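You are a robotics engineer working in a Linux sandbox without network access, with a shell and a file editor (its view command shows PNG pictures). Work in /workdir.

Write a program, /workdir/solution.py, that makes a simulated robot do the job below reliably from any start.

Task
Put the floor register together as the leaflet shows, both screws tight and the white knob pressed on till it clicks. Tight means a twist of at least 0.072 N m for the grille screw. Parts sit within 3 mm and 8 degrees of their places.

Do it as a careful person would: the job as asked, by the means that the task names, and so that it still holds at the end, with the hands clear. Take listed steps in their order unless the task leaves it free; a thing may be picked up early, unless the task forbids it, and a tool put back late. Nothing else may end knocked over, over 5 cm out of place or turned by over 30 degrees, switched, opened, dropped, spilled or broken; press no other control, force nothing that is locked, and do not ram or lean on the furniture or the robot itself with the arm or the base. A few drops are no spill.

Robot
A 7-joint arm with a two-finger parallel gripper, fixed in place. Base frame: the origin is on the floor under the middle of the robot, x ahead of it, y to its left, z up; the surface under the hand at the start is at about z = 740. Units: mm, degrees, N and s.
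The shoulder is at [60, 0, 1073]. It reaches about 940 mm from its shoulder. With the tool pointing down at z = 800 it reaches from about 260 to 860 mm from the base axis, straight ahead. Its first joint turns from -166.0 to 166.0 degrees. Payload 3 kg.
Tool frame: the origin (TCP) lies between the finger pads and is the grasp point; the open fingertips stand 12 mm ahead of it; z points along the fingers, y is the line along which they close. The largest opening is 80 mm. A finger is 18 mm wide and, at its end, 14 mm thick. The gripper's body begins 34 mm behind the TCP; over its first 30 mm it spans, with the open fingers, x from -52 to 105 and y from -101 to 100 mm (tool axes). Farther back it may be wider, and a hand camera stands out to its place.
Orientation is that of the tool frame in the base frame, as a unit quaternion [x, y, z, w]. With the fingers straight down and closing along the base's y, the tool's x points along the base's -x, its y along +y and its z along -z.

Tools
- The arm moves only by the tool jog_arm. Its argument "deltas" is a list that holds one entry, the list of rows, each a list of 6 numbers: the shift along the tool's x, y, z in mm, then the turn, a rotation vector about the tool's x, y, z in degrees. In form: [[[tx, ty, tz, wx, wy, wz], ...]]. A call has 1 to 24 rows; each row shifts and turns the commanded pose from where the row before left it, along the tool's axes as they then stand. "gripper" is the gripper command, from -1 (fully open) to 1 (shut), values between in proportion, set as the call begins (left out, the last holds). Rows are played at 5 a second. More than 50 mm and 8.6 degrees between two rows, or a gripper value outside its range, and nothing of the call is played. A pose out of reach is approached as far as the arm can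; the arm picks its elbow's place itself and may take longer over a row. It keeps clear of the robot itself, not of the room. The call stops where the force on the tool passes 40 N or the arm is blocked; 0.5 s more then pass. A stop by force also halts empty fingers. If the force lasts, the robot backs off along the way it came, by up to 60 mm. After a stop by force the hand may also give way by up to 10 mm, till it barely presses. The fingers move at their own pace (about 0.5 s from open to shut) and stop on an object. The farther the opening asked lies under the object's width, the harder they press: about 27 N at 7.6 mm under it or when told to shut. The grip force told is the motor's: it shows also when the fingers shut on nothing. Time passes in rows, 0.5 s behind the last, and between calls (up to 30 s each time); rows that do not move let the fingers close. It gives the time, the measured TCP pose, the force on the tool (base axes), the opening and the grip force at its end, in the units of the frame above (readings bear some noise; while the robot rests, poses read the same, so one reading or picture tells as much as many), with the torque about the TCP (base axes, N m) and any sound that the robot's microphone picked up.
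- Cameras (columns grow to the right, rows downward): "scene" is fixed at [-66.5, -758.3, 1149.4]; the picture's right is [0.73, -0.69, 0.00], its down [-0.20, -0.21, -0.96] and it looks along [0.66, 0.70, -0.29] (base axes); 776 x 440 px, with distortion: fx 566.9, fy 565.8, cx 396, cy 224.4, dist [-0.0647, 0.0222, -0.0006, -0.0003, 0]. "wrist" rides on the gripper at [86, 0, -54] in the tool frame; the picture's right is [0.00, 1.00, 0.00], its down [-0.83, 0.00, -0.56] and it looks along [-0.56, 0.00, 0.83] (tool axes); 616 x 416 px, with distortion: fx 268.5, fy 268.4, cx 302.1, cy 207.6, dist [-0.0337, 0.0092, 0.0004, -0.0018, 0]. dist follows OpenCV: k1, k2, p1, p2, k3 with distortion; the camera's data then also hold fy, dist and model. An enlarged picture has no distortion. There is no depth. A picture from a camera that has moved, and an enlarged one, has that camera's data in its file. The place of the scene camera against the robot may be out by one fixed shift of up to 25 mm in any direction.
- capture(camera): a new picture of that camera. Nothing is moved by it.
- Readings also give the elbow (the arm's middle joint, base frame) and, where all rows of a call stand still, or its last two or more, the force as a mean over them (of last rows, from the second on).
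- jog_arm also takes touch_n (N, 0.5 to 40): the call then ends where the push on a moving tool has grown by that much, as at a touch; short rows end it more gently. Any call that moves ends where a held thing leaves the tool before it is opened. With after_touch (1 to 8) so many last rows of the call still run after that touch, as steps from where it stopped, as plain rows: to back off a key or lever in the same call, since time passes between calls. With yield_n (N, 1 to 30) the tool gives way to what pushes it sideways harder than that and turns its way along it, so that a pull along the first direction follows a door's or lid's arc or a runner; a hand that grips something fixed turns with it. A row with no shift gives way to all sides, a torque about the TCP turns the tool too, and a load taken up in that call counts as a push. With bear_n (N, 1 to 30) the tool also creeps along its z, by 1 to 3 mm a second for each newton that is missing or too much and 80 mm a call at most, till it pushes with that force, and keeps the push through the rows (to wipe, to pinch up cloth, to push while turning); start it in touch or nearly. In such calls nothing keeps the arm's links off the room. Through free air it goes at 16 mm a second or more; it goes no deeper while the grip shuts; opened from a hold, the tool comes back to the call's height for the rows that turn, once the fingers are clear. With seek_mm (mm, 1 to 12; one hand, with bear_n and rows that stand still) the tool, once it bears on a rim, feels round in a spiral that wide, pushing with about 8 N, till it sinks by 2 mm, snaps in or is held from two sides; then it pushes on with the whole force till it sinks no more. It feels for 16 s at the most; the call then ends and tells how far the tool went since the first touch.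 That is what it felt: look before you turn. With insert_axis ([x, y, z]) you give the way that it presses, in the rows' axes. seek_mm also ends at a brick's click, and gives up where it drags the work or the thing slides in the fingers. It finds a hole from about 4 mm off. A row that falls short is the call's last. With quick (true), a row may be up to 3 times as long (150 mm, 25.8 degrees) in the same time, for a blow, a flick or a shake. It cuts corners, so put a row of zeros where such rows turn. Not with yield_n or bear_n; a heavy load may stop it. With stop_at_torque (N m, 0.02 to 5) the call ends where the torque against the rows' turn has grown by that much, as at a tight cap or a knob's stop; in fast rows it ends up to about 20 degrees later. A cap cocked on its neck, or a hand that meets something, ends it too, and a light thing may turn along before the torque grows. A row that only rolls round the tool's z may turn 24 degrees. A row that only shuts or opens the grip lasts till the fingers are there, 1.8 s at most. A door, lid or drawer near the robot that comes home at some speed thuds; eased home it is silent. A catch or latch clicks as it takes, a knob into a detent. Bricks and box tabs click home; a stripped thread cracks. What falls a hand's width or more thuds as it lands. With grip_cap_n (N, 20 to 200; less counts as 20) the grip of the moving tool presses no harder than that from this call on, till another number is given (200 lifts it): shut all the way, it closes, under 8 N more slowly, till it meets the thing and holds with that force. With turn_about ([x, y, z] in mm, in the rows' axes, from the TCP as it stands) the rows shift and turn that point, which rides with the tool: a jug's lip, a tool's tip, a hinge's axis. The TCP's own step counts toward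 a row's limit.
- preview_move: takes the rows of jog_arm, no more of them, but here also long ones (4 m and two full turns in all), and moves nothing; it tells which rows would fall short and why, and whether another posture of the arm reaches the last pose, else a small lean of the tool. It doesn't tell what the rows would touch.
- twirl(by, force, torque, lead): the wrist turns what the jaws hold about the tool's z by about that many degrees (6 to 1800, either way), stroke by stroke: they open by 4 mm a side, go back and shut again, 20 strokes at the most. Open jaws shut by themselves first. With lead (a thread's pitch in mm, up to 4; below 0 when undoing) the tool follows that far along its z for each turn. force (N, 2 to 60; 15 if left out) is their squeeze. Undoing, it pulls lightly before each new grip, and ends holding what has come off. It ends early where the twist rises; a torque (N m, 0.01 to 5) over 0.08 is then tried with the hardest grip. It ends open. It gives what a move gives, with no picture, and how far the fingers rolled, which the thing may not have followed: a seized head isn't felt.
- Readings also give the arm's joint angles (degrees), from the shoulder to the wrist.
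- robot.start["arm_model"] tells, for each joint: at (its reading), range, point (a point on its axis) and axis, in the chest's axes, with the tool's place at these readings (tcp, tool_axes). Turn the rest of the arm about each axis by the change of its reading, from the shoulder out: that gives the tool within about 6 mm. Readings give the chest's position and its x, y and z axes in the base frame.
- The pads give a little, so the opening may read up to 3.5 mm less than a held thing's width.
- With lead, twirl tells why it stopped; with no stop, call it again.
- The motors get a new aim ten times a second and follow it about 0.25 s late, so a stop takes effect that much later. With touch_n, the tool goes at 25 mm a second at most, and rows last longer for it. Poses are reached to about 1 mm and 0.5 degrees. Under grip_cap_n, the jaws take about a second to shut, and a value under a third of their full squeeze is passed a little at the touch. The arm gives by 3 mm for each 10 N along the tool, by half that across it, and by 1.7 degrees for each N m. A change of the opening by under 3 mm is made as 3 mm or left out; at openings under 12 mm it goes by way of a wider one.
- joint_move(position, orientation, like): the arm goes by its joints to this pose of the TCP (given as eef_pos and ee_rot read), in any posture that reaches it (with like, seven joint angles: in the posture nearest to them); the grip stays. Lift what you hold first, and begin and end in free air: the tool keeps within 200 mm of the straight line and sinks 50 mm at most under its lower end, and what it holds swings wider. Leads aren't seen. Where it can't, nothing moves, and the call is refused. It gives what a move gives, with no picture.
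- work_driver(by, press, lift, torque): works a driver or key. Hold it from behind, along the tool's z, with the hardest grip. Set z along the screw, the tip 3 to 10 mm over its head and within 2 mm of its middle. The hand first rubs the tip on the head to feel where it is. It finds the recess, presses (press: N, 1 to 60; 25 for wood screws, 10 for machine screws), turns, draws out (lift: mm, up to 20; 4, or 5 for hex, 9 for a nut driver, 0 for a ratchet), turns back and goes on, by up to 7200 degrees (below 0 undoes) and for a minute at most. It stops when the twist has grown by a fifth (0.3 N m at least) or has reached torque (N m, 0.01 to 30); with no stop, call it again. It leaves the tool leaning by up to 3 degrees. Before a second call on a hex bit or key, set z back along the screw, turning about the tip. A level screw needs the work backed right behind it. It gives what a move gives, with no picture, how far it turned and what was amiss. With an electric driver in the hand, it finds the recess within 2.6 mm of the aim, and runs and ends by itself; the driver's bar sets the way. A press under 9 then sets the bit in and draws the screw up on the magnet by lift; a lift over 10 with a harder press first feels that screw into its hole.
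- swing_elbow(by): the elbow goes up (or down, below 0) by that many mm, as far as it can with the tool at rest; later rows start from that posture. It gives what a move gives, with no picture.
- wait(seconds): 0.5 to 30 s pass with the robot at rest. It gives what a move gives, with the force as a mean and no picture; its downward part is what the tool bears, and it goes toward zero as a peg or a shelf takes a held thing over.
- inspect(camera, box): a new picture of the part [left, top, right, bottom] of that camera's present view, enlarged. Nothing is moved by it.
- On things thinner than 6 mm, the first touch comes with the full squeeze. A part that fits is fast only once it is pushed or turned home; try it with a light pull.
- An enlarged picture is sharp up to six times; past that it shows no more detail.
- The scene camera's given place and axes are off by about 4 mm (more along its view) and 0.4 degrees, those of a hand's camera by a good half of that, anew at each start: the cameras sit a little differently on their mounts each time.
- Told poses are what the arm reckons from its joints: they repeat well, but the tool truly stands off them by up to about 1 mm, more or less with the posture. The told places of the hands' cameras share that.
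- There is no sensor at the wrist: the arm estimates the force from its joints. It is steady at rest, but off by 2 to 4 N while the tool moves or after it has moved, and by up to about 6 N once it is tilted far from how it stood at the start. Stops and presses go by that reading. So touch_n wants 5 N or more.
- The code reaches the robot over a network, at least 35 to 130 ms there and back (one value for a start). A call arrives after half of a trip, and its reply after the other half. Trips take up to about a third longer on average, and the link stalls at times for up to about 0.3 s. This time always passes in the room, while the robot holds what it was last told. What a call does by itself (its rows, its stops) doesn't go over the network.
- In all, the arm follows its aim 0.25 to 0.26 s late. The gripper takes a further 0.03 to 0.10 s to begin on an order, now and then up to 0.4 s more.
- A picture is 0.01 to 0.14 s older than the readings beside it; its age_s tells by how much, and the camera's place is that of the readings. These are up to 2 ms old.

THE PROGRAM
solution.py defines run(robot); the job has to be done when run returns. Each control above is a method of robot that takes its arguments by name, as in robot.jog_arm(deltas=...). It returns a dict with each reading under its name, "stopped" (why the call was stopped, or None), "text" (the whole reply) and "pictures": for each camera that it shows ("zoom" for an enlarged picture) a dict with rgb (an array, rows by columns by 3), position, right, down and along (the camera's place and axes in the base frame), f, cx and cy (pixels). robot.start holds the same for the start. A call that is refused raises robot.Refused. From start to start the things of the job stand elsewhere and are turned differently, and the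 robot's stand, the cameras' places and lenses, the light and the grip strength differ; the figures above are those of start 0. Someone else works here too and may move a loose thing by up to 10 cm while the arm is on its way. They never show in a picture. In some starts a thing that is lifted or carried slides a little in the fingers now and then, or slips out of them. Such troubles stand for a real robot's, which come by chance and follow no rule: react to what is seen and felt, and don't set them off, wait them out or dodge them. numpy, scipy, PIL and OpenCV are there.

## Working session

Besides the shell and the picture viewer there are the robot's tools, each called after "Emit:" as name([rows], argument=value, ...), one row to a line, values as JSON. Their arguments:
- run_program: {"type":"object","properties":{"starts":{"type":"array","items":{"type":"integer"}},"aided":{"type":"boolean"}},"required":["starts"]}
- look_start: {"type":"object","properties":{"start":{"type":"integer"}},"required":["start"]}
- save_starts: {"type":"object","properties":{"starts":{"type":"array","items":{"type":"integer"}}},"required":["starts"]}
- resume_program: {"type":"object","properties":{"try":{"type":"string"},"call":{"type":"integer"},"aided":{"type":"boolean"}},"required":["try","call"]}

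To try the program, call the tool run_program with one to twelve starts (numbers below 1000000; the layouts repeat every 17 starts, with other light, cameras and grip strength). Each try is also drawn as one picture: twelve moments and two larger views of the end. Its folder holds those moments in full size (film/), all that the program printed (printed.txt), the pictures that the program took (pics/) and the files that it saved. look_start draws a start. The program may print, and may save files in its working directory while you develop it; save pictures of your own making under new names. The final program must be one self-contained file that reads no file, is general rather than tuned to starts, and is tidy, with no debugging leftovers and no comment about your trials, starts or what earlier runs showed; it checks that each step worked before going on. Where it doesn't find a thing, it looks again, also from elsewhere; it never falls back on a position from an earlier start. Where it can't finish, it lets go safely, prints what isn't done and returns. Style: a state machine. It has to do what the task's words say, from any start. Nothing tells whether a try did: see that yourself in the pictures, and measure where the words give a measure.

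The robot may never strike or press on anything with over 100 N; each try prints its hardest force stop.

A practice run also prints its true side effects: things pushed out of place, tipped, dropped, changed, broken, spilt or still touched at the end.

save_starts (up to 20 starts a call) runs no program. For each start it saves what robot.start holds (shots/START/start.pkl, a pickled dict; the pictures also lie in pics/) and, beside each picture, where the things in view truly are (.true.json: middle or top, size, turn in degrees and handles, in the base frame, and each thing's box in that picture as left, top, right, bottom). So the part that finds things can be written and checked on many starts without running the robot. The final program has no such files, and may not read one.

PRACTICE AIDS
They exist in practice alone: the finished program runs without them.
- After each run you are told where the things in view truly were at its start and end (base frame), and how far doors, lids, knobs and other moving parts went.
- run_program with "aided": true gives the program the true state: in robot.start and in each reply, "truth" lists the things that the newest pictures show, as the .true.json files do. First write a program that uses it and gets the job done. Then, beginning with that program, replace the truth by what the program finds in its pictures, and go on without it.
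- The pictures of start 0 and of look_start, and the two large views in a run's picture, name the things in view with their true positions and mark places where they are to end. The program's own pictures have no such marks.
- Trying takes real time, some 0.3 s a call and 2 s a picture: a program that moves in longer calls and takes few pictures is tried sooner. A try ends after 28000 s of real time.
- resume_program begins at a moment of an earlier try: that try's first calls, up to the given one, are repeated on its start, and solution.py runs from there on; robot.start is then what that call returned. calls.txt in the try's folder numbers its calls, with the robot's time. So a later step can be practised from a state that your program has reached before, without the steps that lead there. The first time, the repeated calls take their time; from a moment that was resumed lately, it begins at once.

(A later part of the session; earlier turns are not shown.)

```bash
cd /workdir && cat dev/p2_parts.py
```

```text
# ---------------------------------------------------------------- the parts

def both_sides(tone, corners, axis):
    return (tone, corners), (tone, corners * np.where(np.arange(3) == axis, -1, 1))


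RIM_HEIGHT = 56.0
FRAME = Shape(("dark", box(153, 55, (0, 55.2))), ("dark", box(173, 14, (53, 55.2))),
              sharp=lambda points: points[:, 2] > 52.5)
FRAME_WALLS = Shape(*both_sides("dark", box(153, (46, 55), (0, RIM_HEIGHT)), 1),
                    *both_sides("dark", box((145, 153), 55, (0, RIM_HEIGHT)), 0))
LOUVER = Shape(("brass", drum(1, [(-51, 2.6), (51, 2.6)], (-17.1, 0, 2.5))),
               ("pale", box((-15, 20), 44.2, (0, 1.2))), (None, box(8.5, 6.5, (0, 21))))
ROD = Shape(("brass", drum(1, [(-51, 2.6), (51, 2.6)])))
BAR = Shape(("red", box(138, 2, (1, 19))), ("red", box(7.5, 2, (18, 42.7))),
            ("red", box(2.5, 2, (42, 54))))
BAR_BACK = Shape(*BAR.solids, sharp=lambda points: points[:, 2] > 17)
STEM = Shape(("red", box(3, 2, (42, 53))), sharp=lambda points: points[:, 2] > 44)
GRILLE = Shape(*both_sides("copper", box(174.5, (47, 68.8), (7, 11)), 1),
               *both_sides("copper", box(146, (47, 50), (2, 11)), 1),
               *both_sides("copper", box((143.8, 174.5), 68.8, (7, 11)), 0),
               *both_sides("copper", box(31, (4.1, 11), (8, 11)), 1),
               *both_sides("copper", box((30, 146), 5.3, (6.5, 11)), 0),
               *both_sides("copper", box((30.2, 34), 47, (7, 11)), 0))
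GRILLE_RIM = Shape(("copper", box(174.3, 68.7, (7, 11))))
KNOB = Shape(("pale", drum(2, [(15.5, 9.3), (18, 8.3)])))
KNOB_BODY = Shape(("pale", drum(2, [(0, 9.5), (15.5, 9.3), (18, 8.3)])))
# A screw's origin is the middle of its head; x runs toward its tip.
SCREW = Shape(("brass", drum(0, [(-2, 3.5), (-0.8, 4.4), (2, 4.4)])),
              ("brass", drum(0, [(2, 2.3), (16.9, 2.3), (18, 1.7)])))
HEAD = Shape(SCREW.solids[0])
SCREW_LIE = (0, 0, 4.4, 0, 9, 0)
# The driver's origin is the point of its axis where it is gripped; x runs toward its tip.
DRIVER = Shape(("brass", drum(0, [(-25, 5.1), (-22, 12.2), (-17, 16), (-10, 16.2)])),
               ("dark", drum(0, [(-10, 16.2), (27, 16.5), (53.5, 11.6)])),
               ("brass", drum(0, [(53.5, 11.6), (71, 12.8), (76, 10)])),
               ("steel", drum(0, [(76, 2.7), (173.5, 2.7), (178.5, 0.8)])))
DRIVER_CAPS = Shape(DRIVER.solids[0], DRIVER.solids[2],
                    sharp=lambda points: np.abs(points[:, 0] - 22) > 32.5)
DRIVER_NOSE = Shape((None, DRIVER.solids[1][1]), DRIVER.solids[2], (None, box((76, 163), 3, 3)),
                    ("dark", drum(0, [(165, 2.8), (172, 2.8), (178.5, 0.6)])))
TIPS = {"screw": 18.0, "driver": 178.5}
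BLOCK = Shape(("sallow", box(45, 18, (0, 19))))
LEAFLET = Shape(("pale", np.array([[x, y, z] for x in (-210, 210)
                                   for y, z in ((0, 0), (133, 265), (193, 0))], float)))
LEAFLET_FOOT = Shape(("paper", box(210, (3, 15), 0)))


def fingertips(width):
    """The rounded ends of both fingers, in the tool's axes."""
    side = [(8.5, -9), (8.5, 8), (7.6, 11.1), (5.6, 12.3), (3, 12.5)]
    tip = np.array([[s * x, y, z] for x, z in side for s in (1, -1)
                    for y in (width / 2, width / 2 + 11)])
    return [tip, tip * [1, -1, 1]]


def finger_solids(width):
    """All of the fingers that can hide something from the wrist camera."""
    pad = box(9, (width / 2, width / 2 + 15), (-10, 12.5))
    shank = box(11, (width / 2, width / 2 + 27), (-36, -9))
    return [solid * [1, side, 1] for solid in (pad, shank) for side in (1, -1)]


def skin(corners, pitch):
    """Points all over the faces of a box."""
    low, high = corners.min(0), corners.max(0)
    counts = np.ceil((high - low) / pitch).astype(int) + 1
    shares = np.stack(np.meshgrid(*[np.linspace(0, 1, n) for n in counts]), -1).reshape(-1, 3)
    return low + shares[np.any((shares == 0) | (shares == 1), 1)] * (high - low)


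@functools.lru_cache(maxsize=None)
def hand_skin(width):
    """Points over the fingers, the gripper's body, its plug, the camera and the wrist."""
    inner = width / 2
    finger = np.concatenate([skin(box(6, (inner, inner + 14), (9, 12.5)), 4),
                             skin(box(8.5, (inner, inner + 14), (-9, 10)), 4),
                             skin(box(10, (inner + 2, inner + 19), (-20, -9)), 6),
                             skin(box(11, (inner + 2, inner + 27), (-34, -20)), 7)])
    return np.concatenate([finger, finger * [1, -1, 1],
                           skin(box(22, 101, (-44, -34)), 8), skin(box(32, 101, (-130, -44)), 16),
                           skin(box((-52, -32), 20, (-95, -46)), 10),
                           skin(box((68, 108), 20, (-80, -37)), 10),
                           skin(box((32, 70), 20, (-90, -55)), 14),
                           skin(box(55, 55, (-290, -130)), 28)])


# The room that each kind of thing takes, as boxes in its own axes.
BULK = {
    "frame": [box(153, 55, (0, RIM_HEIGHT)), box(173, 14, (0, RIM_HEIGHT)),
              box(115, 75, (0, 12)), box(175, 30, (0, 12))],
    "leaflet": [box(212, (-2, 120), (0, 300))],
    "wall": [box((-900, -585), (30, 200), (0, 1200))],
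    "grille": [box(175, 69, (0, 11))],
    "tie bar": [box(138, 2, (0, 20)), box(8, 2, (0, 54))],
    "stand": [box(122, 20, (0, 18))],
    "driver": [box((-24, 81), 17, 17), box((81, 180), 4, 4)],
    "louver": [box(20, 51, (0, 6)), box(8, 6, (0, 21))],
    "knob": [box(10, 10, (0, 18))],
    "block": [box(46, 19, (0, 19))],
    "screw": [box((-2, 18), 4.5, 4.5)],
    "head": [box(5, 5, (0, 9))],
}
LEAFLET_LEAN = make_pose([0, 0, 0], turn([-26.7, 0, 0]))
```

```bash
cd /workdir && cat dev/p3_arm.py
```

```text
# ---------------------------------------------------------------- arm and camera

def way(start, goal, step, turn_step=8.0):
    """Poses from start to goal; the hand turns the way that its last joint allows."""
    swing = hand_yaw(goal) - hand_yaw(start)
    if np.linalg.norm(offset(start, goal)[3:]) < 30:
        swing = wrap(swing)
    lean = turn_vector(start[:3, :3].T @ turn_z(-swing) @ goal[:3, :3])
    shift = goal[:3, 3] - start[:3, 3]
    count = math.ceil(max(np.linalg.norm(shift) / step, math.hypot(swing, np.linalg.norm(lean))
                          * (1.4 if abs(swing) > 5 < np.linalg.norm(lean) else 1) / turn_step, 0.5))
    return [make_pose(start[:3, 3] + shift * share,
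                      turn_z(swing * share) @ start[:3, :3] @ turn(lean * share))
            for share in np.arange(1, count + 1) / count]


class Arm:
    """Moves the tool. pose is where it stands, aim where it was last sent."""

    def __init__(self, robot):
        self.robot = robot
        self.take(robot.start)
        self.aim = self.pose
        self.wrist_range = robot.start["arm_model"]["range"][6]
        chest = np.array(robot.start["chest position"], float)
        self.shoulder = chest + robot.start["arm_model"]["point"][1] @ np.array(
            robot.start["chest axes"], float)

    def take(self, reply):
        self.reply = reply
        self.pose = make_pose(reply["eef_pos"], Rotation.from_quat(reply["ee_rot"]).as_matrix())
        self.width = float(reply["grip_width"])

    @property
    def height(self):
        return self.pose[2, 3] - TABLE

    def strain(self, pose):
        """0 for a pose that is easy to reach; above 1 for one that is likely out of reach."""
        fingers = pose[:3, 2]
        back = self.shoulder - (pose[:3, 3] - 207 * fingers)
        back -= 88 * unit(back - (back @ fingers) * fingers)
        stretch = np.linalg.norm(back)
        twist = abs(hand_yaw(pose) - heading(pose[:3, 3]) - 45)
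        slope = math.acos(min(1, (stretch ** 2 + 48200) / (786 * stretch))) + math.asin(back[2] / stretch)
        bend = math.degrees(slope + math.atan2(-fingers[:2] @ unit(back[:2]), -fingers[2]))
        return max(0, (stretch - 670) / 40, (300 - stretch) / 70, (twist - 130) / 34, (bend - 98) / 25)

    def reaches(self, goal, start=None):
        poses = [self.aim] + [pose for pose in (start, goal) if pose is not None]
        path = poses[:1] + [pose for a, b in zip(poses, poses[1:]) for pose in way(a, b, 300, 50)]
        rows = [offset(a, b).tolist() for a, b in zip(path, path[1:])]
        return "every row is in reach" in self.robot.preview_move(deltas=[rows])["text"]

    def play(self, poses, **options):
        """Runs through the poses and tells why it stopped early, or None."""
        for first in range(0, len(poses), 24):
            chunk = [self.aim] + poses[first:first + 24]
            rows = [offset(a, b).tolist() for a, b in zip(chunk, chunk[1:])]
            self.take(self.robot.jog_arm(deltas=[rows], **options))
            self.aim = chunk[-1]
            if self.reply["stopped"]:
                self.aim = self.pose
                return self.reply["stopped"]
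        return None

    def rest(self, seconds=0.5):
        self.take(self.robot.wait(seconds=seconds))

    def go(self, *goals, step=40.0, turn_step=8.0, **options):
        """Through free air to the goals, one after the other."""
        poses = [self.aim]
        for goal in goals:
            poses += way(poses[-1], goal, step, turn_step)
        stopped = self.play(poses[1:] + poses[-1:] * 2, **options)
        if stopped:
            raise Trouble(f"the arm stopped: {stopped}")
        miss = offset(self.pose, self.aim)
        if np.linalg.norm(miss[:3]) > 5 or np.linalg.norm(miss[3:]) > 2.5:
            self.aim = self.pose
            if np.linalg.norm(miss[:3]) > 15 or np.linalg.norm(miss[3:]) > 5:
                raise Trouble("the arm did not reach its pose")

    def settle(self, goal, within=(0.7, 0.5, 0.8), tries=4, **options):
        """Goes to a near goal and corrects until the readings agree with it."""
        self.go(goal, step=10, **options)
        for _ in range(tries):
            miss = offset(self.pose, goal)
            if np.all(np.abs(miss[:3]) < within) and np.linalg.norm(miss[3:]) < 0.4:
                break
            self.go(nudged(self.aim, miss), step=10)

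    def feel(self, shift, force=8.0, step=1.5):
        """Moves by shift unless the tool meets something; tells whether it did."""
        stopped = self.play(way(self.aim, shifted(self.aim, shift), step), touch_n=force)
        if stopped and self.slipped():
            raise Trouble(f"the arm stopped: {stopped}")
        return bool(stopped)

    def slipped(self):
        return "left the tool" in str(self.reply["stopped"])

    def do(self, control, **options):
        """Runs a control that moves the arm by itself, and gives what it told."""
        self.take(getattr(self.robot, control)(**options))
        self.aim = self.pose
        return self.reply["text"]

    def unwind(self):
        """Rolls the hand until its last joint is well clear of its stops."""
        excess = self.reply["joint angles"][6] - np.mean(self.wrist_range)
        roll = np.clip(excess, -100, 100) - excess
        self.play([nudged(self.aim, [0, 0, 0, 0, 0, roll * share])
                   for share in (0.2, 0.4, 0.6, 0.8, 1, 1, 1)])

    def rise(self, height, step=12.0):
        self.go(raised(self.aim, height), step=step)

    def grip(self, width):
        self.play([self.aim] * 3, gripper=float(np.clip(1 - width / 40, -1, 1)))
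        return self.width


class Camera:
    """The wrist camera. mount is its pose in the tool's axes."""

    def __init__(self, robot, arm):
        self.robot, self.arm = robot, arm
        self.shot = robot.start["pictures"]["wrist"]
        self.mount = inverse(arm.pose) @ self.told_pose(self.shot)
        self.roll = np.eye(3)
        self.tint = (0.0, 0.0)

    @staticmethod
    def told_pose(shot):
        axes = np.stack([shot["right"], shot["down"], shot["along"]], 1)
        return make_pose(shot["position"], Rotation.from_matrix(axes).as_matrix())

    def shoot(self, points):
        """The whole view, or an enlarged part of it that holds the points."""
        if points is not None:
            lens = Lens(self.shot, self.arm.pose @ self.mount)
            pixels = np.clip(lens.project(points), 0, lens.size)
            low, high = pixels.min(0), pixels.max(0)
            size = lens.size * max(1 / 6, np.max((high - low) / lens.size))
            corner = np.clip((low + high - size) / 2, 0, lens.size - size)
            if size[0] < 0.9 * lens.size[0]:
                window = [int(v) for v in np.r_[corner, corner + size]]
                return self.robot.inspect(camera="wrist", box=window), "zoom"
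        return self.robot.capture(camera="wrist"), "wrist"

    def take(self, points=None):
        self.arm.rest()
        reply, name = self.shoot(points)
        shot, hand = reply["pictures"][name], self.arm.pose
        pose = make_pose(apply(hand, self.mount[:3, 3]), self.told_pose(shot)[:3, :3] @ self.roll)
        return Picture(shot, pose, self.tint,
                       [apply(hand, solid) for solid in finger_solids(self.arm.width)])

    def calibrate(self):
        """Finds the camera's place on the hand from the open fingertips."""
        width, mount = self.arm.width, self.mount
        picture = self.take(apply(self.arm.pose, box(14, width / 2 + 12, (-9, 17))))
        picture.pose, picture.hiders = np.eye(4), []

        def near_pads(points):
            points = apply(mount, points)
            return (np.abs(points[:, 1]) < width / 2 + 8) & (points[:, 2] > -6)

        tips = Shape(*[("dark", apply(inverse(mount), tip)) for tip in fingertips(width)],
                     sharp=near_pads)
        fit = fit_shape(tips, [picture], np.eye(4), (3, 3, 4, 0, 0, 0.3), 4, slack=0.25)
        if fit.score > 0.7:
            self.mount = mount @ inverse(fit.pose)
            self.roll = self.roll @ fit.pose[:3, :3].T
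        return fit.score > 0.7

    def vantage(self, target, distance, yaw, elevation):
        """The hand's pose from which the camera looks at the target."""
        ahead = angle_between(self.mount[:3, 2], UP)
        rot = hand_down(yaw, 90 - ahead - elevation)
        return make_pose(target - rot @ (self.mount[:3, 3] + distance * self.mount[:3, 2]), rot)


# ---------------------------------------------------------------- the bench

class Thing:
    def __init__(self, kind, pose):
        self.kind, self.pose = kind, pose

    @property
    def place(self):
        return self.pose[:3, 3]

    def boxes(self):
        pose = self.pose @ LEAFLET_LEAN if self.kind == "leaflet" else self.pose
        return [(pose, corners) for corners in BULK[self.kind]]

    def solids(self, margin=0.0):
        return [apply(pose, corners + margin * np.sign(corners - corners.mean(0)))
                for pose, corners in self.boxes()]

    def distance(self, points):
        """The least distance of the points from this thing; below zero inside it."""
        least = np.inf
        for pose, corners in self.boxes():
            beyond = np.abs(apply(inverse(pose), points) - corners.mean(0)) - np.ptp(corners, axis=0) / 2
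            gaps = np.linalg.norm(np.maximum(beyond, 0), axis=-1) + np.minimum(beyond.max(-1), 0)
            least = min(least, float(np.min(gaps)))
        return least


class Bench:
    """What is known to stand on the table. pose lies under the frame, y away from the robot."""

    def __init__(self, pose):
        self.pose = pose
        self.things = [Thing("wall", pose)]

    def at(self, x, y, z=0.0):
        return apply(self.pose, [x, y, z])

    def all(self, kind):
        return [thing for thing in self.things if thing.kind == kind]

    def add(self, kind, pose):
        self.things.append(Thing(kind, pose))
        return self.things[-1]

    def forget(self, *things):
        self.things = [thing for thing in self.things if thing not in things]

    def hiders(self, but=(), margin=0.0):
        return [solid for thing in self.things if thing not in but and thing.kind != "wall"
                for solid in thing.solids(margin)]

    def level_under(self, point):
        """The height of the surface that a small thing at this point rests on."""
        level = TABLE
        for solid in self.hiders(self.all("screw")):
            outline = cv2.convexHull(solid[:, :2].astype(np.float32))[:, 0]
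            if solid[:, 2].max() < point[2] - 1 and depth_in(outline, point[None, :2])[0] > -3:
                level = max(level, solid[:, 2].max())
        return level

    def room(self, hand, width, but=(), load=(), spare=0.0):
        """The free room round the hand and its load, 60 at most; spare shortens the fingers."""
        local = hand_skin(2 * math.ceil(width / 2))
        points = apply(hand, local)
        fingers = local[:, 2] > -15
        points[fingers, 2] += spare
        room = min(60.0, points[~fingers, 2].min() - TABLE)
        if len(load):
            points = np.r_[points, apply(hand, load)]
            room = min(room, points[:, 2].min() - TABLE)
        for thing in self.things:
            near = np.linalg.norm(thing.place[:2] - hand[:2, 3]) < 420
            if thing not in but and (near or thing.kind in ("wall", "leaflet")):
                top = max(solid[:, 2].max() for solid in thing.solids())
                low = points[points[:, 2] < top + room]
                if len(low):
                    room = min(room, thing.distance(low))
        return room
```

```bash
cd /workdir && cat dev/p4_job.py dev/p5_steps.py
```

```text
# ---------------------------------------------------------------- finding and handling things

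class Sought(NamedTuple):
    """How a kind of thing is sought: by which mark at which level, and how it lies from there."""
    shape: Shape
    mark: Shape
    level: float
    yaws: range
    apart: tuple
    least: float
    lies: tuple = ((0, 0, 0, 0, 0, 0),)


SOUGHT = {
    "grille": Sought(GRILLE, GRILLE, 11, range(0, 180, 2), (250, 100), 0.35),
    "tie bar": Sought(BAR, BAR, 22, range(0, 180, 2), (250, 30), 0.25, ((0, 0, 5, 0, 0, 0),)),
    "driver": Sought(DRIVER_CAPS, DRIVER, 16, range(0, 360, 3), (40, 40), 0.12, ((0, 0, 16.2, 0, 1.8, 0),)),
    "louver": Sought(LOUVER, ROD, 3, range(0, 180, 3), (15, 90), 0.2,
                     ((17.1, 0, 0, 0, 0, 0), (-17.1, 0, 0, 0, 0, 180))),
    "knob": Sought(KNOB, KNOB, 17, range(1), (30, 30), 0.2),
    "block": Sought(BLOCK, BLOCK, 15, range(0, 180, 6), (70, 40), 0.18),
}
FLAT = (8, 8, 0, 0, 0, 8)
TIP_REACH = 12.5


class Hands:
    """Looking, moving, picking up and putting down; the job's steps build on these."""

    def __init__(self, robot):
        self.robot = robot
        self.arm = Arm(robot)
        self.camera = Camera(robot, self.arm)
        self.bench = None
        self.calibrated = False
        self.held = None
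        self.home, self.widths = None, None

    # -- moving

    def load(self):
        """Points over the held thing, in the tool's axes."""
        if self.held is None:
            return ()
        return apply(self.held.pose, np.concatenate([skin(b, 10) for b in BULK[self.held.kind]]))

    def travel(self, goal, width=None):
        """Up, across and down to the goal, at the lowest level with room to spare."""
        arm, load = self.arm, self.load()
        start, opening = arm.aim, max(arm.width, width or 0)
        best, most = None, -np.inf
        for level in (0, 110, 150, 200, 270, 350, 430):
            ends = [raised(pose, max(0, TABLE + level - pose[2, 3])) for pose in (start, goal)]
            rooms = [self.bench.room(pose, opening, load=load)
                     for pose in ends[:1] + way(*ends, 40, 15)]
            spare = min(rooms) - (20 if level else min(20, rooms[0] - 1, rooms[-1] - 1))
            if min(rooms) > 3 and spare > most:
                best, most = ends, spare
            if most >= 0:
                break
        if best is None:
            raise Trouble("no free way for the hand")
        options = {} if width is None else {"gripper": 1 - width / 40}
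        arm.go(*best, goal, step=40 if self.held is None else 28, **options)

    def cheapest(self, offers, but=(), least_room=1.5, spare=0.0):
        """Of (cost, pose, opening, ...) offers, the best for cost, free room and easy reach."""
        best, least = None, np.inf
        for offer in sorted(offers, key=lambda offer: offer[0]):
            strain = self.arm.strain(offer[1])
            cost = offer[0] + 6 * strain ** 2
            if strain < 1.15 and cost < least:
                room = self.bench.room(offer[1], offer[2], but, spare=spare)
                cost += 0.06 * max(0, 12 - room) ** 2
                if room >= least_room and cost < least:
                    best, least = (cost,) + offer[1:], cost
        return best

    def free_spots(self):
        spots = [self.bench.at(x, y) for x in range(-440, 441, 55) for y in range(-200, 101, 50)]
        return [spot for spot in spots
                if min(thing.distance(spot[None]) for thing in self.bench.things) > 50]

    # -- looking

    def face(self, target, distance, yaw=None, elevation=80, width=None):
        """Takes the camera to look at the target from about that side."""
        yaw = heading(target) if yaw is None else yaw
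        offers = [(abs(aside) / 20 + lower / 8 + (farther - 1) * 8,
                   self.camera.vantage(target, distance * farther, yaw + aside, elevation - lower),
                   max(self.arm.width, width or 0))
                  for aside in (0, 20, -20, 45, -45, 90, -90, 180)
                  for lower in (0, 10, 20) for farther in (1, 1.3, 1.7)]
        best = self.cheapest([offer for offer in offers if self.arm.strain(offer[1]) < 0.8],
                             least_room=20)
        if best is None:
            raise Trouble("no place to look from")
        self.travel(best[1], width)

    def snap(self, target, span):
        """An enlarged picture that reaches span to either side of the target."""
        lens = self.arm.pose @ self.camera.mount
        return self.camera.take(target + box(span, 0.6 * span, 0) @ lens[:3, :3].T)

    def view(self, target, distance, yaw=None, elevation=80, span=None, width=None):
        self.face(target, distance, yaw, elevation, width)
        return self.camera.take() if span is None else self.snap(target, span)

    def close_up(self, shape, pose, margin):
        """A picture of a shape from where the hand stands."""
        around = box(*[(low - margin, high + margin) for low, high
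                       in zip(shape.corners.min(0), shape.corners.max(0))])
        return self.camera.take(apply(pose, around))

    def lookouts(self, again):
        """Takes the camera over each part of the table in turn, the nearest first."""
        spots = [(-300, -120), (-420, 120), (0, 0), (400, 120), (300, -120)] if again else [
            (-370, -30), (0, 20), (370, -30)]
        while spots:
            spot = min(spots, key=lambda s: np.linalg.norm(self.bench.at(*s) - self.arm.pose[:3, 3]))
            spots.remove(spot)
            self.face(self.bench.at(*spot), 400 if again else 440,
                      yaw_of(self.bench.pose) + (110 if again else 90), 85, width=4)
            yield spot

    def survey(self, again=False):
        """Pictures of the whole table, and in them the loose things that are not known yet."""
        bench = self.bench
        pictures = [self.camera.take() for _ in self.lookouts(again)]
        self.find_leaflet(pictures)
        for kind, count in self.wanted().items():
            if len(bench.all(kind)) < count:
                self.find(kind, count, pictures)

    def wanted(self):
        raise NotImplementedError

    def find_leaflet(self, pictures):
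        bench = self.bench
        known = bench.all("leaflet")
        plan = Plan(pictures, nudged(bench.pose, [0, 210, 0, 0, 0, 0]), (480, 135), 3,
                    bench.hiders(known))
        fits = [fit_shape(LEAFLET, pictures, pose, (40, 15, 0, 0, 0, 5), 40, slack=2)
                for pose, _ in plan.search(LEAFLET_FOOT, range(-36, 37), box(210, (-45, -4), 0),
                                           (400, 35), 5, 0.1)]
        best = best_fit(fits)
        if best.score > 0.35:
            bench.forget(*known)
            bench.add("leaflet", best.pose)
        elif not known:
            raise Trouble("the leaflet is not in sight")

    def find(self, kind, count, pictures):
        sought, bench = SOUGHT[kind], self.bench
        hiders = bench.hiders([t for t in bench.things if t.kind in ("stand", "screw")], 1)
        plan = Plan(pictures, nudged(bench.pose, [-10, 10, sought.level, 0, 0, 0]), (565, 285), 2,
                    hiders)
        matches = plan.search(sought.mark, sought.yaws, 7, sought.apart, count + 3, sought.least)
        fits = [fit_shape(sought.shape, pictures, nudged(pose, lie), FLAT, 8, hiders, 1.2)
                for pose, _ in matches for lie in sought.lies]
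        for fit in sorted(fits, key=lambda fit: -fit.score):
            body = apply(fit.pose, skin(BULK[kind][0], 8))
            fresh = all(thing.distance(body) > 0 for thing in bench.all(kind))
            if fresh and fit.score > 0.45 and len(bench.all(kind)) < count:
                bench.add(kind, fit.pose)

    def need(self, kind):
        """The known things of a kind; looks for them, twice if need be, where there is none."""
        for again in (False, True):
            if not self.bench.all(kind):
                self.survey(again)
        if not self.bench.all(kind):
            raise Trouble(f"no {kind} in sight")
        return self.bench.all(kind)

    def refit(self, thing, shape, pictures, spread=FLAT, reach=8, least=0.55):
        """Corrects a thing's pose from nearer pictures; forgets it if it is no longer there."""
        hiders = self.bench.hiders([thing] + self.bench.all("stand") + self.bench.all("louver"))
        fit = fit_shape(shape, pictures, thing.pose, spread, reach, hiders)
        if fit.score < least:
            self.bench.forget(thing)
            raise Trouble(f"the {thing.kind} is not where it was")
        thing.pose = fit.pose

    def check_hold(self, shape, picture, spread, reach=6, least=0.5):
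        """Measures how the held thing sits in the fingers."""
        hand = self.arm.pose
        fit = best_fit(fit_shape(shape, [picture], raised(hand @ self.held.pose, -sag), spread, near)
                       for sag, near in ((0, 1.5), (2.5, 1.5), (5, 1.5), (0, reach)))
        if fit.score < least:
            raise Trouble(f"the {self.held.kind} does not sit in the fingers as it should")
        self.held.pose = inverse(hand) @ fit.pose

    # -- picking up and putting down

    def take_hold(self, thing, grasp, widths):
        """From above the grasp: down, shut, and check that the opening lies within widths."""
        arm = self.arm
        above = arm.aim[2, 3] - grasp[2, 3]
        arm.go(raised(grasp, above), step=15)
        if arm.feel(-(above - 3) * UP, 10, step=5):
            arm.rise(30)
            self.bench.forget(thing)
            raise Trouble(f"something is in the way of the {thing.kind}")
        arm.settle(grasp, (1.0, 0.8, 0.8), 2, touch_n=12)
        self.shut_on(thing, widths)

    def shut_on(self, thing, widths):
        arm = self.arm
        opening = arm.width
        self.bench.forget(thing)
        if not widths[0] < arm.grip(0) < widths[1]:
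            arm.grip(opening)
            arm.rise(60)
            raise Trouble(f"the fingers missed the {thing.kind}")
        self.held = Thing(thing.kind, inverse(arm.pose) @ thing.pose)
        self.home, self.widths = thing.pose, widths

    def centre_hold(self):
        """The jaws have squared and centred the held thing's flat sides."""
        rot = self.held.pose[:3, :3]
        self.held.pose = make_pose(self.held.pose[:3, 3] * [1, 0, 1],
                                   turn_onto(rot[:, 1], [0, np.sign(rot[1, 1]), 0]) @ rot)

    def hand_for(self, pose):
        """The hand's pose that brings the held thing to this pose."""
        return pose @ inverse(self.held.pose)

    def slant(self):
        """By how much the held screw or driver points off the fingers' line, toward the camera."""
        return math.degrees(math.atan2(self.held.pose[0, 0], self.held.pose[2, 0]))

    def propped(self, tip, yaw, lean, tilt):
        """The hand, so tilted, with the held thing's tip at a point and its shaft leaning so."""
        pivot = tip - TIPS[self.held.kind] * hand_down(yaw, lean)[:, 2]
        return make_pose(pivot - hand_down(yaw, tilt) @ self.held.place, hand_down(yaw, tilt))

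    def swivelled(self, slant):
        """The held thing has been swung in the fingers to this slant."""
        self.held.pose = make_pose(self.held.place,
                                   turn([0, slant - self.slant(), 0]) @ self.held.pose[:3, :3])

    def put_down(self, pose):
        """Lowers the held thing to about this pose until it rests there, and lets go."""
        kind = self.held.kind
        self.travel(raised(self.hand_for(pose), 25))
        self.arm.go(raised(self.arm.aim, -13), step=8)
        self.arm.feel(-20 * UP, 6)
        thing = self.bench.add(kind, self.arm.pose @ self.held.pose)
        self.let_go(self.arm.width + 12, 50)
        return thing

    def let_go(self, width, height):
        self.arm.grip(width)
        self.held = None
        self.arm.rise(min(height, 15), step=5)
        self.arm.rise(height - min(height, 15), step=25)


# ---------------------------------------------------------------- the job

SLOTS = [-126.0 + 42 * k for k in range(7)]
HOLES = [-163.0, 163.0]
LEDGE, BAR_LEVEL, GRILLE_LEVEL, PLATE, KNOB_LEVEL = 12.0, 19.0, 50.0, 61.0, 63.0
HEAD_HEIGHT, KNOB_HEIGHT = 4.0, 18.0
TIGHT = 0.15


class Job(Hands):
    """A state machine: each step does one thing, checks it and names the next step."""

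    def __init__(self, robot):
        super().__init__(robot)
        self.frame = None
        self.empty_slots = list(SLOTS)
        self.empty_holes = list(HOLES)
        self.loose_holes = []
        self.grille = None
        self.driver_home = None
        self.done = set()
        self.chance = np.random.default_rng(0)

    def wanted(self):
        counts = {"grille": 1, "tie bar": 1, "driver": 1, "louver": len(self.empty_slots),
                  "knob": 1, "block": 1}
        return {kind: 0 if kind in self.done else count for kind, count in counts.items()}

    def in_frame(self, x, z):
        return nudged(self.frame, [x, 0, z, 0, 0, 0])

    # -- the frame

    def find_frame(self):
        arm, camera = self.arm, self.camera
        arm.go(raised(arm.aim, max(0, 400 - arm.height)), gripper=-1.0)
        for azimuth in (0, 40, -40, 80, -80):
            area = flat_pose(*(turn_z(azimuth) @ [500, 0, 0])[:2], azimuth)
            arm.go(camera.vantage(area[:3, 3], 560, azimuth, 85))
            picture = camera.take()
            plan = Plan([picture], raised(area, 50), (380, 600), 3)
            for pose, _ in plan.search(FRAME_WALLS, range(0, 180, 3), 14, 80, 3, 0.2):
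                fit = fit_shape(FRAME, [picture], pose, FLAT, 12, slack=2)
                if fit.score > 0.7 and self.measure_frame(fit.pose, picture):
                    return self.look_round
        raise Trouble("the frame is not in sight")

    def measure_frame(self, pose, overview):
        arm, camera = self.arm, self.camera
        if pose[:2, 1] @ pose[:2, 3] < 0:
            pose = nudged(pose, [0, 0, 0, 0, 0, 180])
        wood = overview.project(apply(pose, skin(box(450, (-250, 100), 0), 15)))
        camera.tint = [float(np.median(sample(hue, wood[overview.shows(wood)])))
                       for hue in overview.hues()]
        above = camera.vantage(apply(pose, [0, 0, RIM_HEIGHT]), 300, yaw_of(pose) + 90, 88)
        for x, y in ((0, 0), (-380, -150), (380, -150), (-300, -250), (300, -250)):
            if not self.calibrated:
                arm.go(shifted(above, pose[:3, :3] @ [x, y, 0]))
                self.calibrated = camera.calibrate()
        arm.go(above)
        picture = self.close_up(FRAME, pose, 12)
        fit = fit_shape(FRAME, [picture], pose, FLAT, 8, slack=0.8)
        if fit.score < 0.65:
            return False
        self.bench = Bench(fit.pose)
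        self.frame = max((fit.pose, nudged(fit.pose, [0, 0, 0, 0, 0, 180])),
                         key=lambda frame: self.post_glint(picture, frame))
        self.bench.add("frame", self.frame)
        return True

    @staticmethod
    def post_glint(picture, frame):
        """How bright the posts' tops are, were the frame to face this way."""
        tops = [[x - 17 + side + across, y, 27.5] for x in SLOTS for side in (-6.8, 6.8)
                for y in (-48.5, 48.5) for across in (-0.7, 0, 0.7)]
        return -sample(picture.tone("dark"), picture.project(apply(frame, tops))).mean()

    def look_round(self):
        self.survey()
        if any(len(self.bench.all(kind)) < count for kind, count in self.wanted().items()
               if kind != "block"):
            self.survey(again=True)
        for bar in self.bench.all("tie bar"):
            self.bench.add("stand", raised(bar.pose, TABLE - bar.place[2]))
        return self.fit_louver

    # -- louvers

    def plan_louver(self, louver):
        """(cost, grasp, slot): a grip across the fork that also reaches an empty slot."""
        offers = []
        for side, tilt in itertools.product((0, 180), (0, -10, 8)):
            seated = make_pose([0, 0, 18], hand_down(side, tilt))
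            strain, slot = min((self.arm.strain(self.in_frame(x, LEDGE) @ seated), x)
                               for x in self.empty_slots)
            for height, roll in ((18, 0), (23, 0), (23, 4), (23, -4), (23, 9), (23, -9)):
                hold = make_pose([0, 0, height], hand_down(side, tilt, roll))
                cost = abs(tilt) / 4 + abs(roll) / 2 + (height - 18) / 2 + 6 * strain ** 2
                if strain < 1.15:
                    offers.append((cost, louver.pose @ hold, 32, slot))
        return self.cheapest(offers, [louver])

    def fit_louver(self):
        if not self.empty_slots:
            return self.fit_bar
        plans = [(self.plan_louver(louver), louver) for louver in self.need("louver")]
        plans = [(plan, louver) for plan, louver in plans if plan]
        if not plans:
            self.bench.forget(*self.bench.all("louver"))
            raise Trouble("no louver can be gripped")
        (_, grasp, _, slot), louver = max(plans, key=lambda pair: self.arm.strain(
            self.in_frame(0, LEDGE) @ inverse(pair[1].pose) @ pair[0][1]) - 0.02 * pair[0][0])
        hold = inverse(louver.pose) @ grasp
        self.travel(raised(grasp, 65), width=32)
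        self.refit(louver, LOUVER, [self.close_up(LOUVER, louver.pose, 12)])
        self.take_hold(louver, louver.pose @ hold, (9, 14))
        self.centre_hold()
        self.arm.rise(25)
        self.seat_louver(slot)
        self.empty_slots.remove(slot)
        return self.fit_louver

    def refit_frame(self, picture, hiders):
        """The frame as this posture of the arm sees it; only its sides are seen well."""
        fit = fit_shape(FRAME, [picture], self.frame, (0, 2, 2, 0.0, 0.3, 0.2), 3, hiders, 0.6)
        return nudged(self.frame, offset(self.frame, fit.pose) * [0, 1, 0, 0, 0, 1] * (fit.score > 0.5))

    def seat_louver(self, slot):
        arm = self.arm
        self.travel(self.hand_for(self.in_frame(slot, RIM_HEIGHT + 25)))
        for _ in range(4):
            arm.go(self.hand_for(self.in_frame(slot, RIM_HEIGHT + 7)), step=10)
            picture = self.camera.take(apply(self.in_frame(slot, RIM_HEIGHT), box(40, 66, (0, 15))))
            self.check_hold(LOUVER, picture, (3, 0.5, 3, 0.3, 10, 0.5))
            frame = self.refit_frame(picture, LOUVER.placed(arm.pose @ self.held.pose))
            seat = nudged(frame, [slot, 0, LEDGE, 0, 0, 0])
            arm.settle(self.hand_for(raised(seat, RIM_HEIGHT - LEDGE + 3)), (1.5, 0.4, 1.5))
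            if not arm.feel(-(RIM_HEIGHT - LEDGE - 3) * UP, 10, step=3):
                arm.feel(-9 * UP)
            if (arm.pose @ self.held.pose)[2, 3] < seat[2, 3] + 1.8:
                break
        else:
            raise Trouble("the louver does not go down into its notches")
        self.let_go(26, 60)
        fit = fit_shape(LOUVER, [self.close_up(LOUVER, seat, 10)], seat, (4, 1, 0, 0, 0, 4), 5)
        miss = offset(seat, fit.pose)
        if fit.score < 0.35 or abs(miss[0]) > 3.5 or abs(miss[5]) > 3:
            raise Trouble("the louver does not lie in its notches")

    # -- tie bar

    def fit_bar(self):
        arm, bench = self.arm, self.bench
        bar = self.need("tie bar")[0]
        facing = heading(bar.place)
        side = facing + wrap(yaw_of(bar.pose) + 90 - facing, 180)
        pictures = [self.view(apply(bar.pose, BAR.middle), 250, side, 55, span=160)]
        self.refit(bar, BAR, pictures, (8, 8, 0, 0, 0, 8))
        offers = []
        for end in (0, 180):
            for tilt in (0, -10):
                hold = make_pose([0, 0, 37], hand_down(end, tilt))
                strain = min(arm.strain(self.bar_seat(way) @ hold) for way in (0, 180))
                offers.append((abs(tilt) / 4 + 6 * strain ** 2, bar.pose @ hold, 26, hold))
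        plan = self.cheapest(offers, [bar])
        if plan is None:
            raise Trouble("the tie bar cannot be gripped")
        _, grasp, _, hold = plan
        self.travel(raised(grasp, 60), width=26)
        pictures.append(self.camera.take(apply(bar.pose, box(100, 25, (0, 54)))))
        self.refit(bar, BAR, pictures, (3, 3, 1.5, 3, 0.5, 2), 4)
        bench.forget(*bench.all("stand"))
        bench.add("stand", raised(bar.pose, TABLE - bar.place[2]))
        self.take_hold(bar, bar.pose @ hold, (1.5, 6))
        self.centre_hold()
        arm.rise(25, step=4)
        self.seat_bar(min((0, 180), key=lambda way: arm.strain(self.hand_for(self.bar_seat(way)))))
        self.done.add("tie bar")
        return self.clear_screws

    def bar_seat(self, way, frame=None):
        return nudged(self.frame if frame is None else frame, [0, 0, BAR_LEVEL, 0, 0, way])

    def seat_bar(self, way):
        arm = self.arm
        self.travel(self.hand_for(raised(self.bar_seat(way), 60)))
        for along in (0, 1.5, -1.5, 3, -3):
            arm.go(self.hand_for(raised(self.bar_seat(way), 22)), step=8)
            picture = self.camera.take()
            self.check_hold(BAR, picture, (0, 0.5, 0, 0.3, 0, 1))
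            frame = self.refit_frame(picture, [])
            seat = nudged(self.bar_seat(way, frame), [along, 0, 0, 0, 0, 0])
            arm.settle(self.hand_for(raised(seat, 17)), (0.6, 0.5, 1.5))
            arm.feel(-20 * UP, 10)
            if (arm.pose @ self.held.pose)[2, 3] < seat[2, 3] + 1.8:
                break
        else:
            raise Trouble("the tie bar does not go down onto the pins")
        self.let_go(24, 60)
        picture = self.view(apply(seat, BAR.middle), 230, yaw_of(self.bench.pose) + 90, 50, span=160)
        fit = fit_shape(BAR_BACK, [picture], seat, (4, 0.8, 4, 0, 2, 0.5), 5)
        miss = offset(seat, fit.pose)
        if fit.score < 0.4 or abs(miss[0]) > 3 or abs(miss[2]) > 3.5 or abs(miss[4]) > 1.6:
            raise Trouble("the tie bar does not sit on the pins")
        self.bench.add("tie bar", fit.pose)
```

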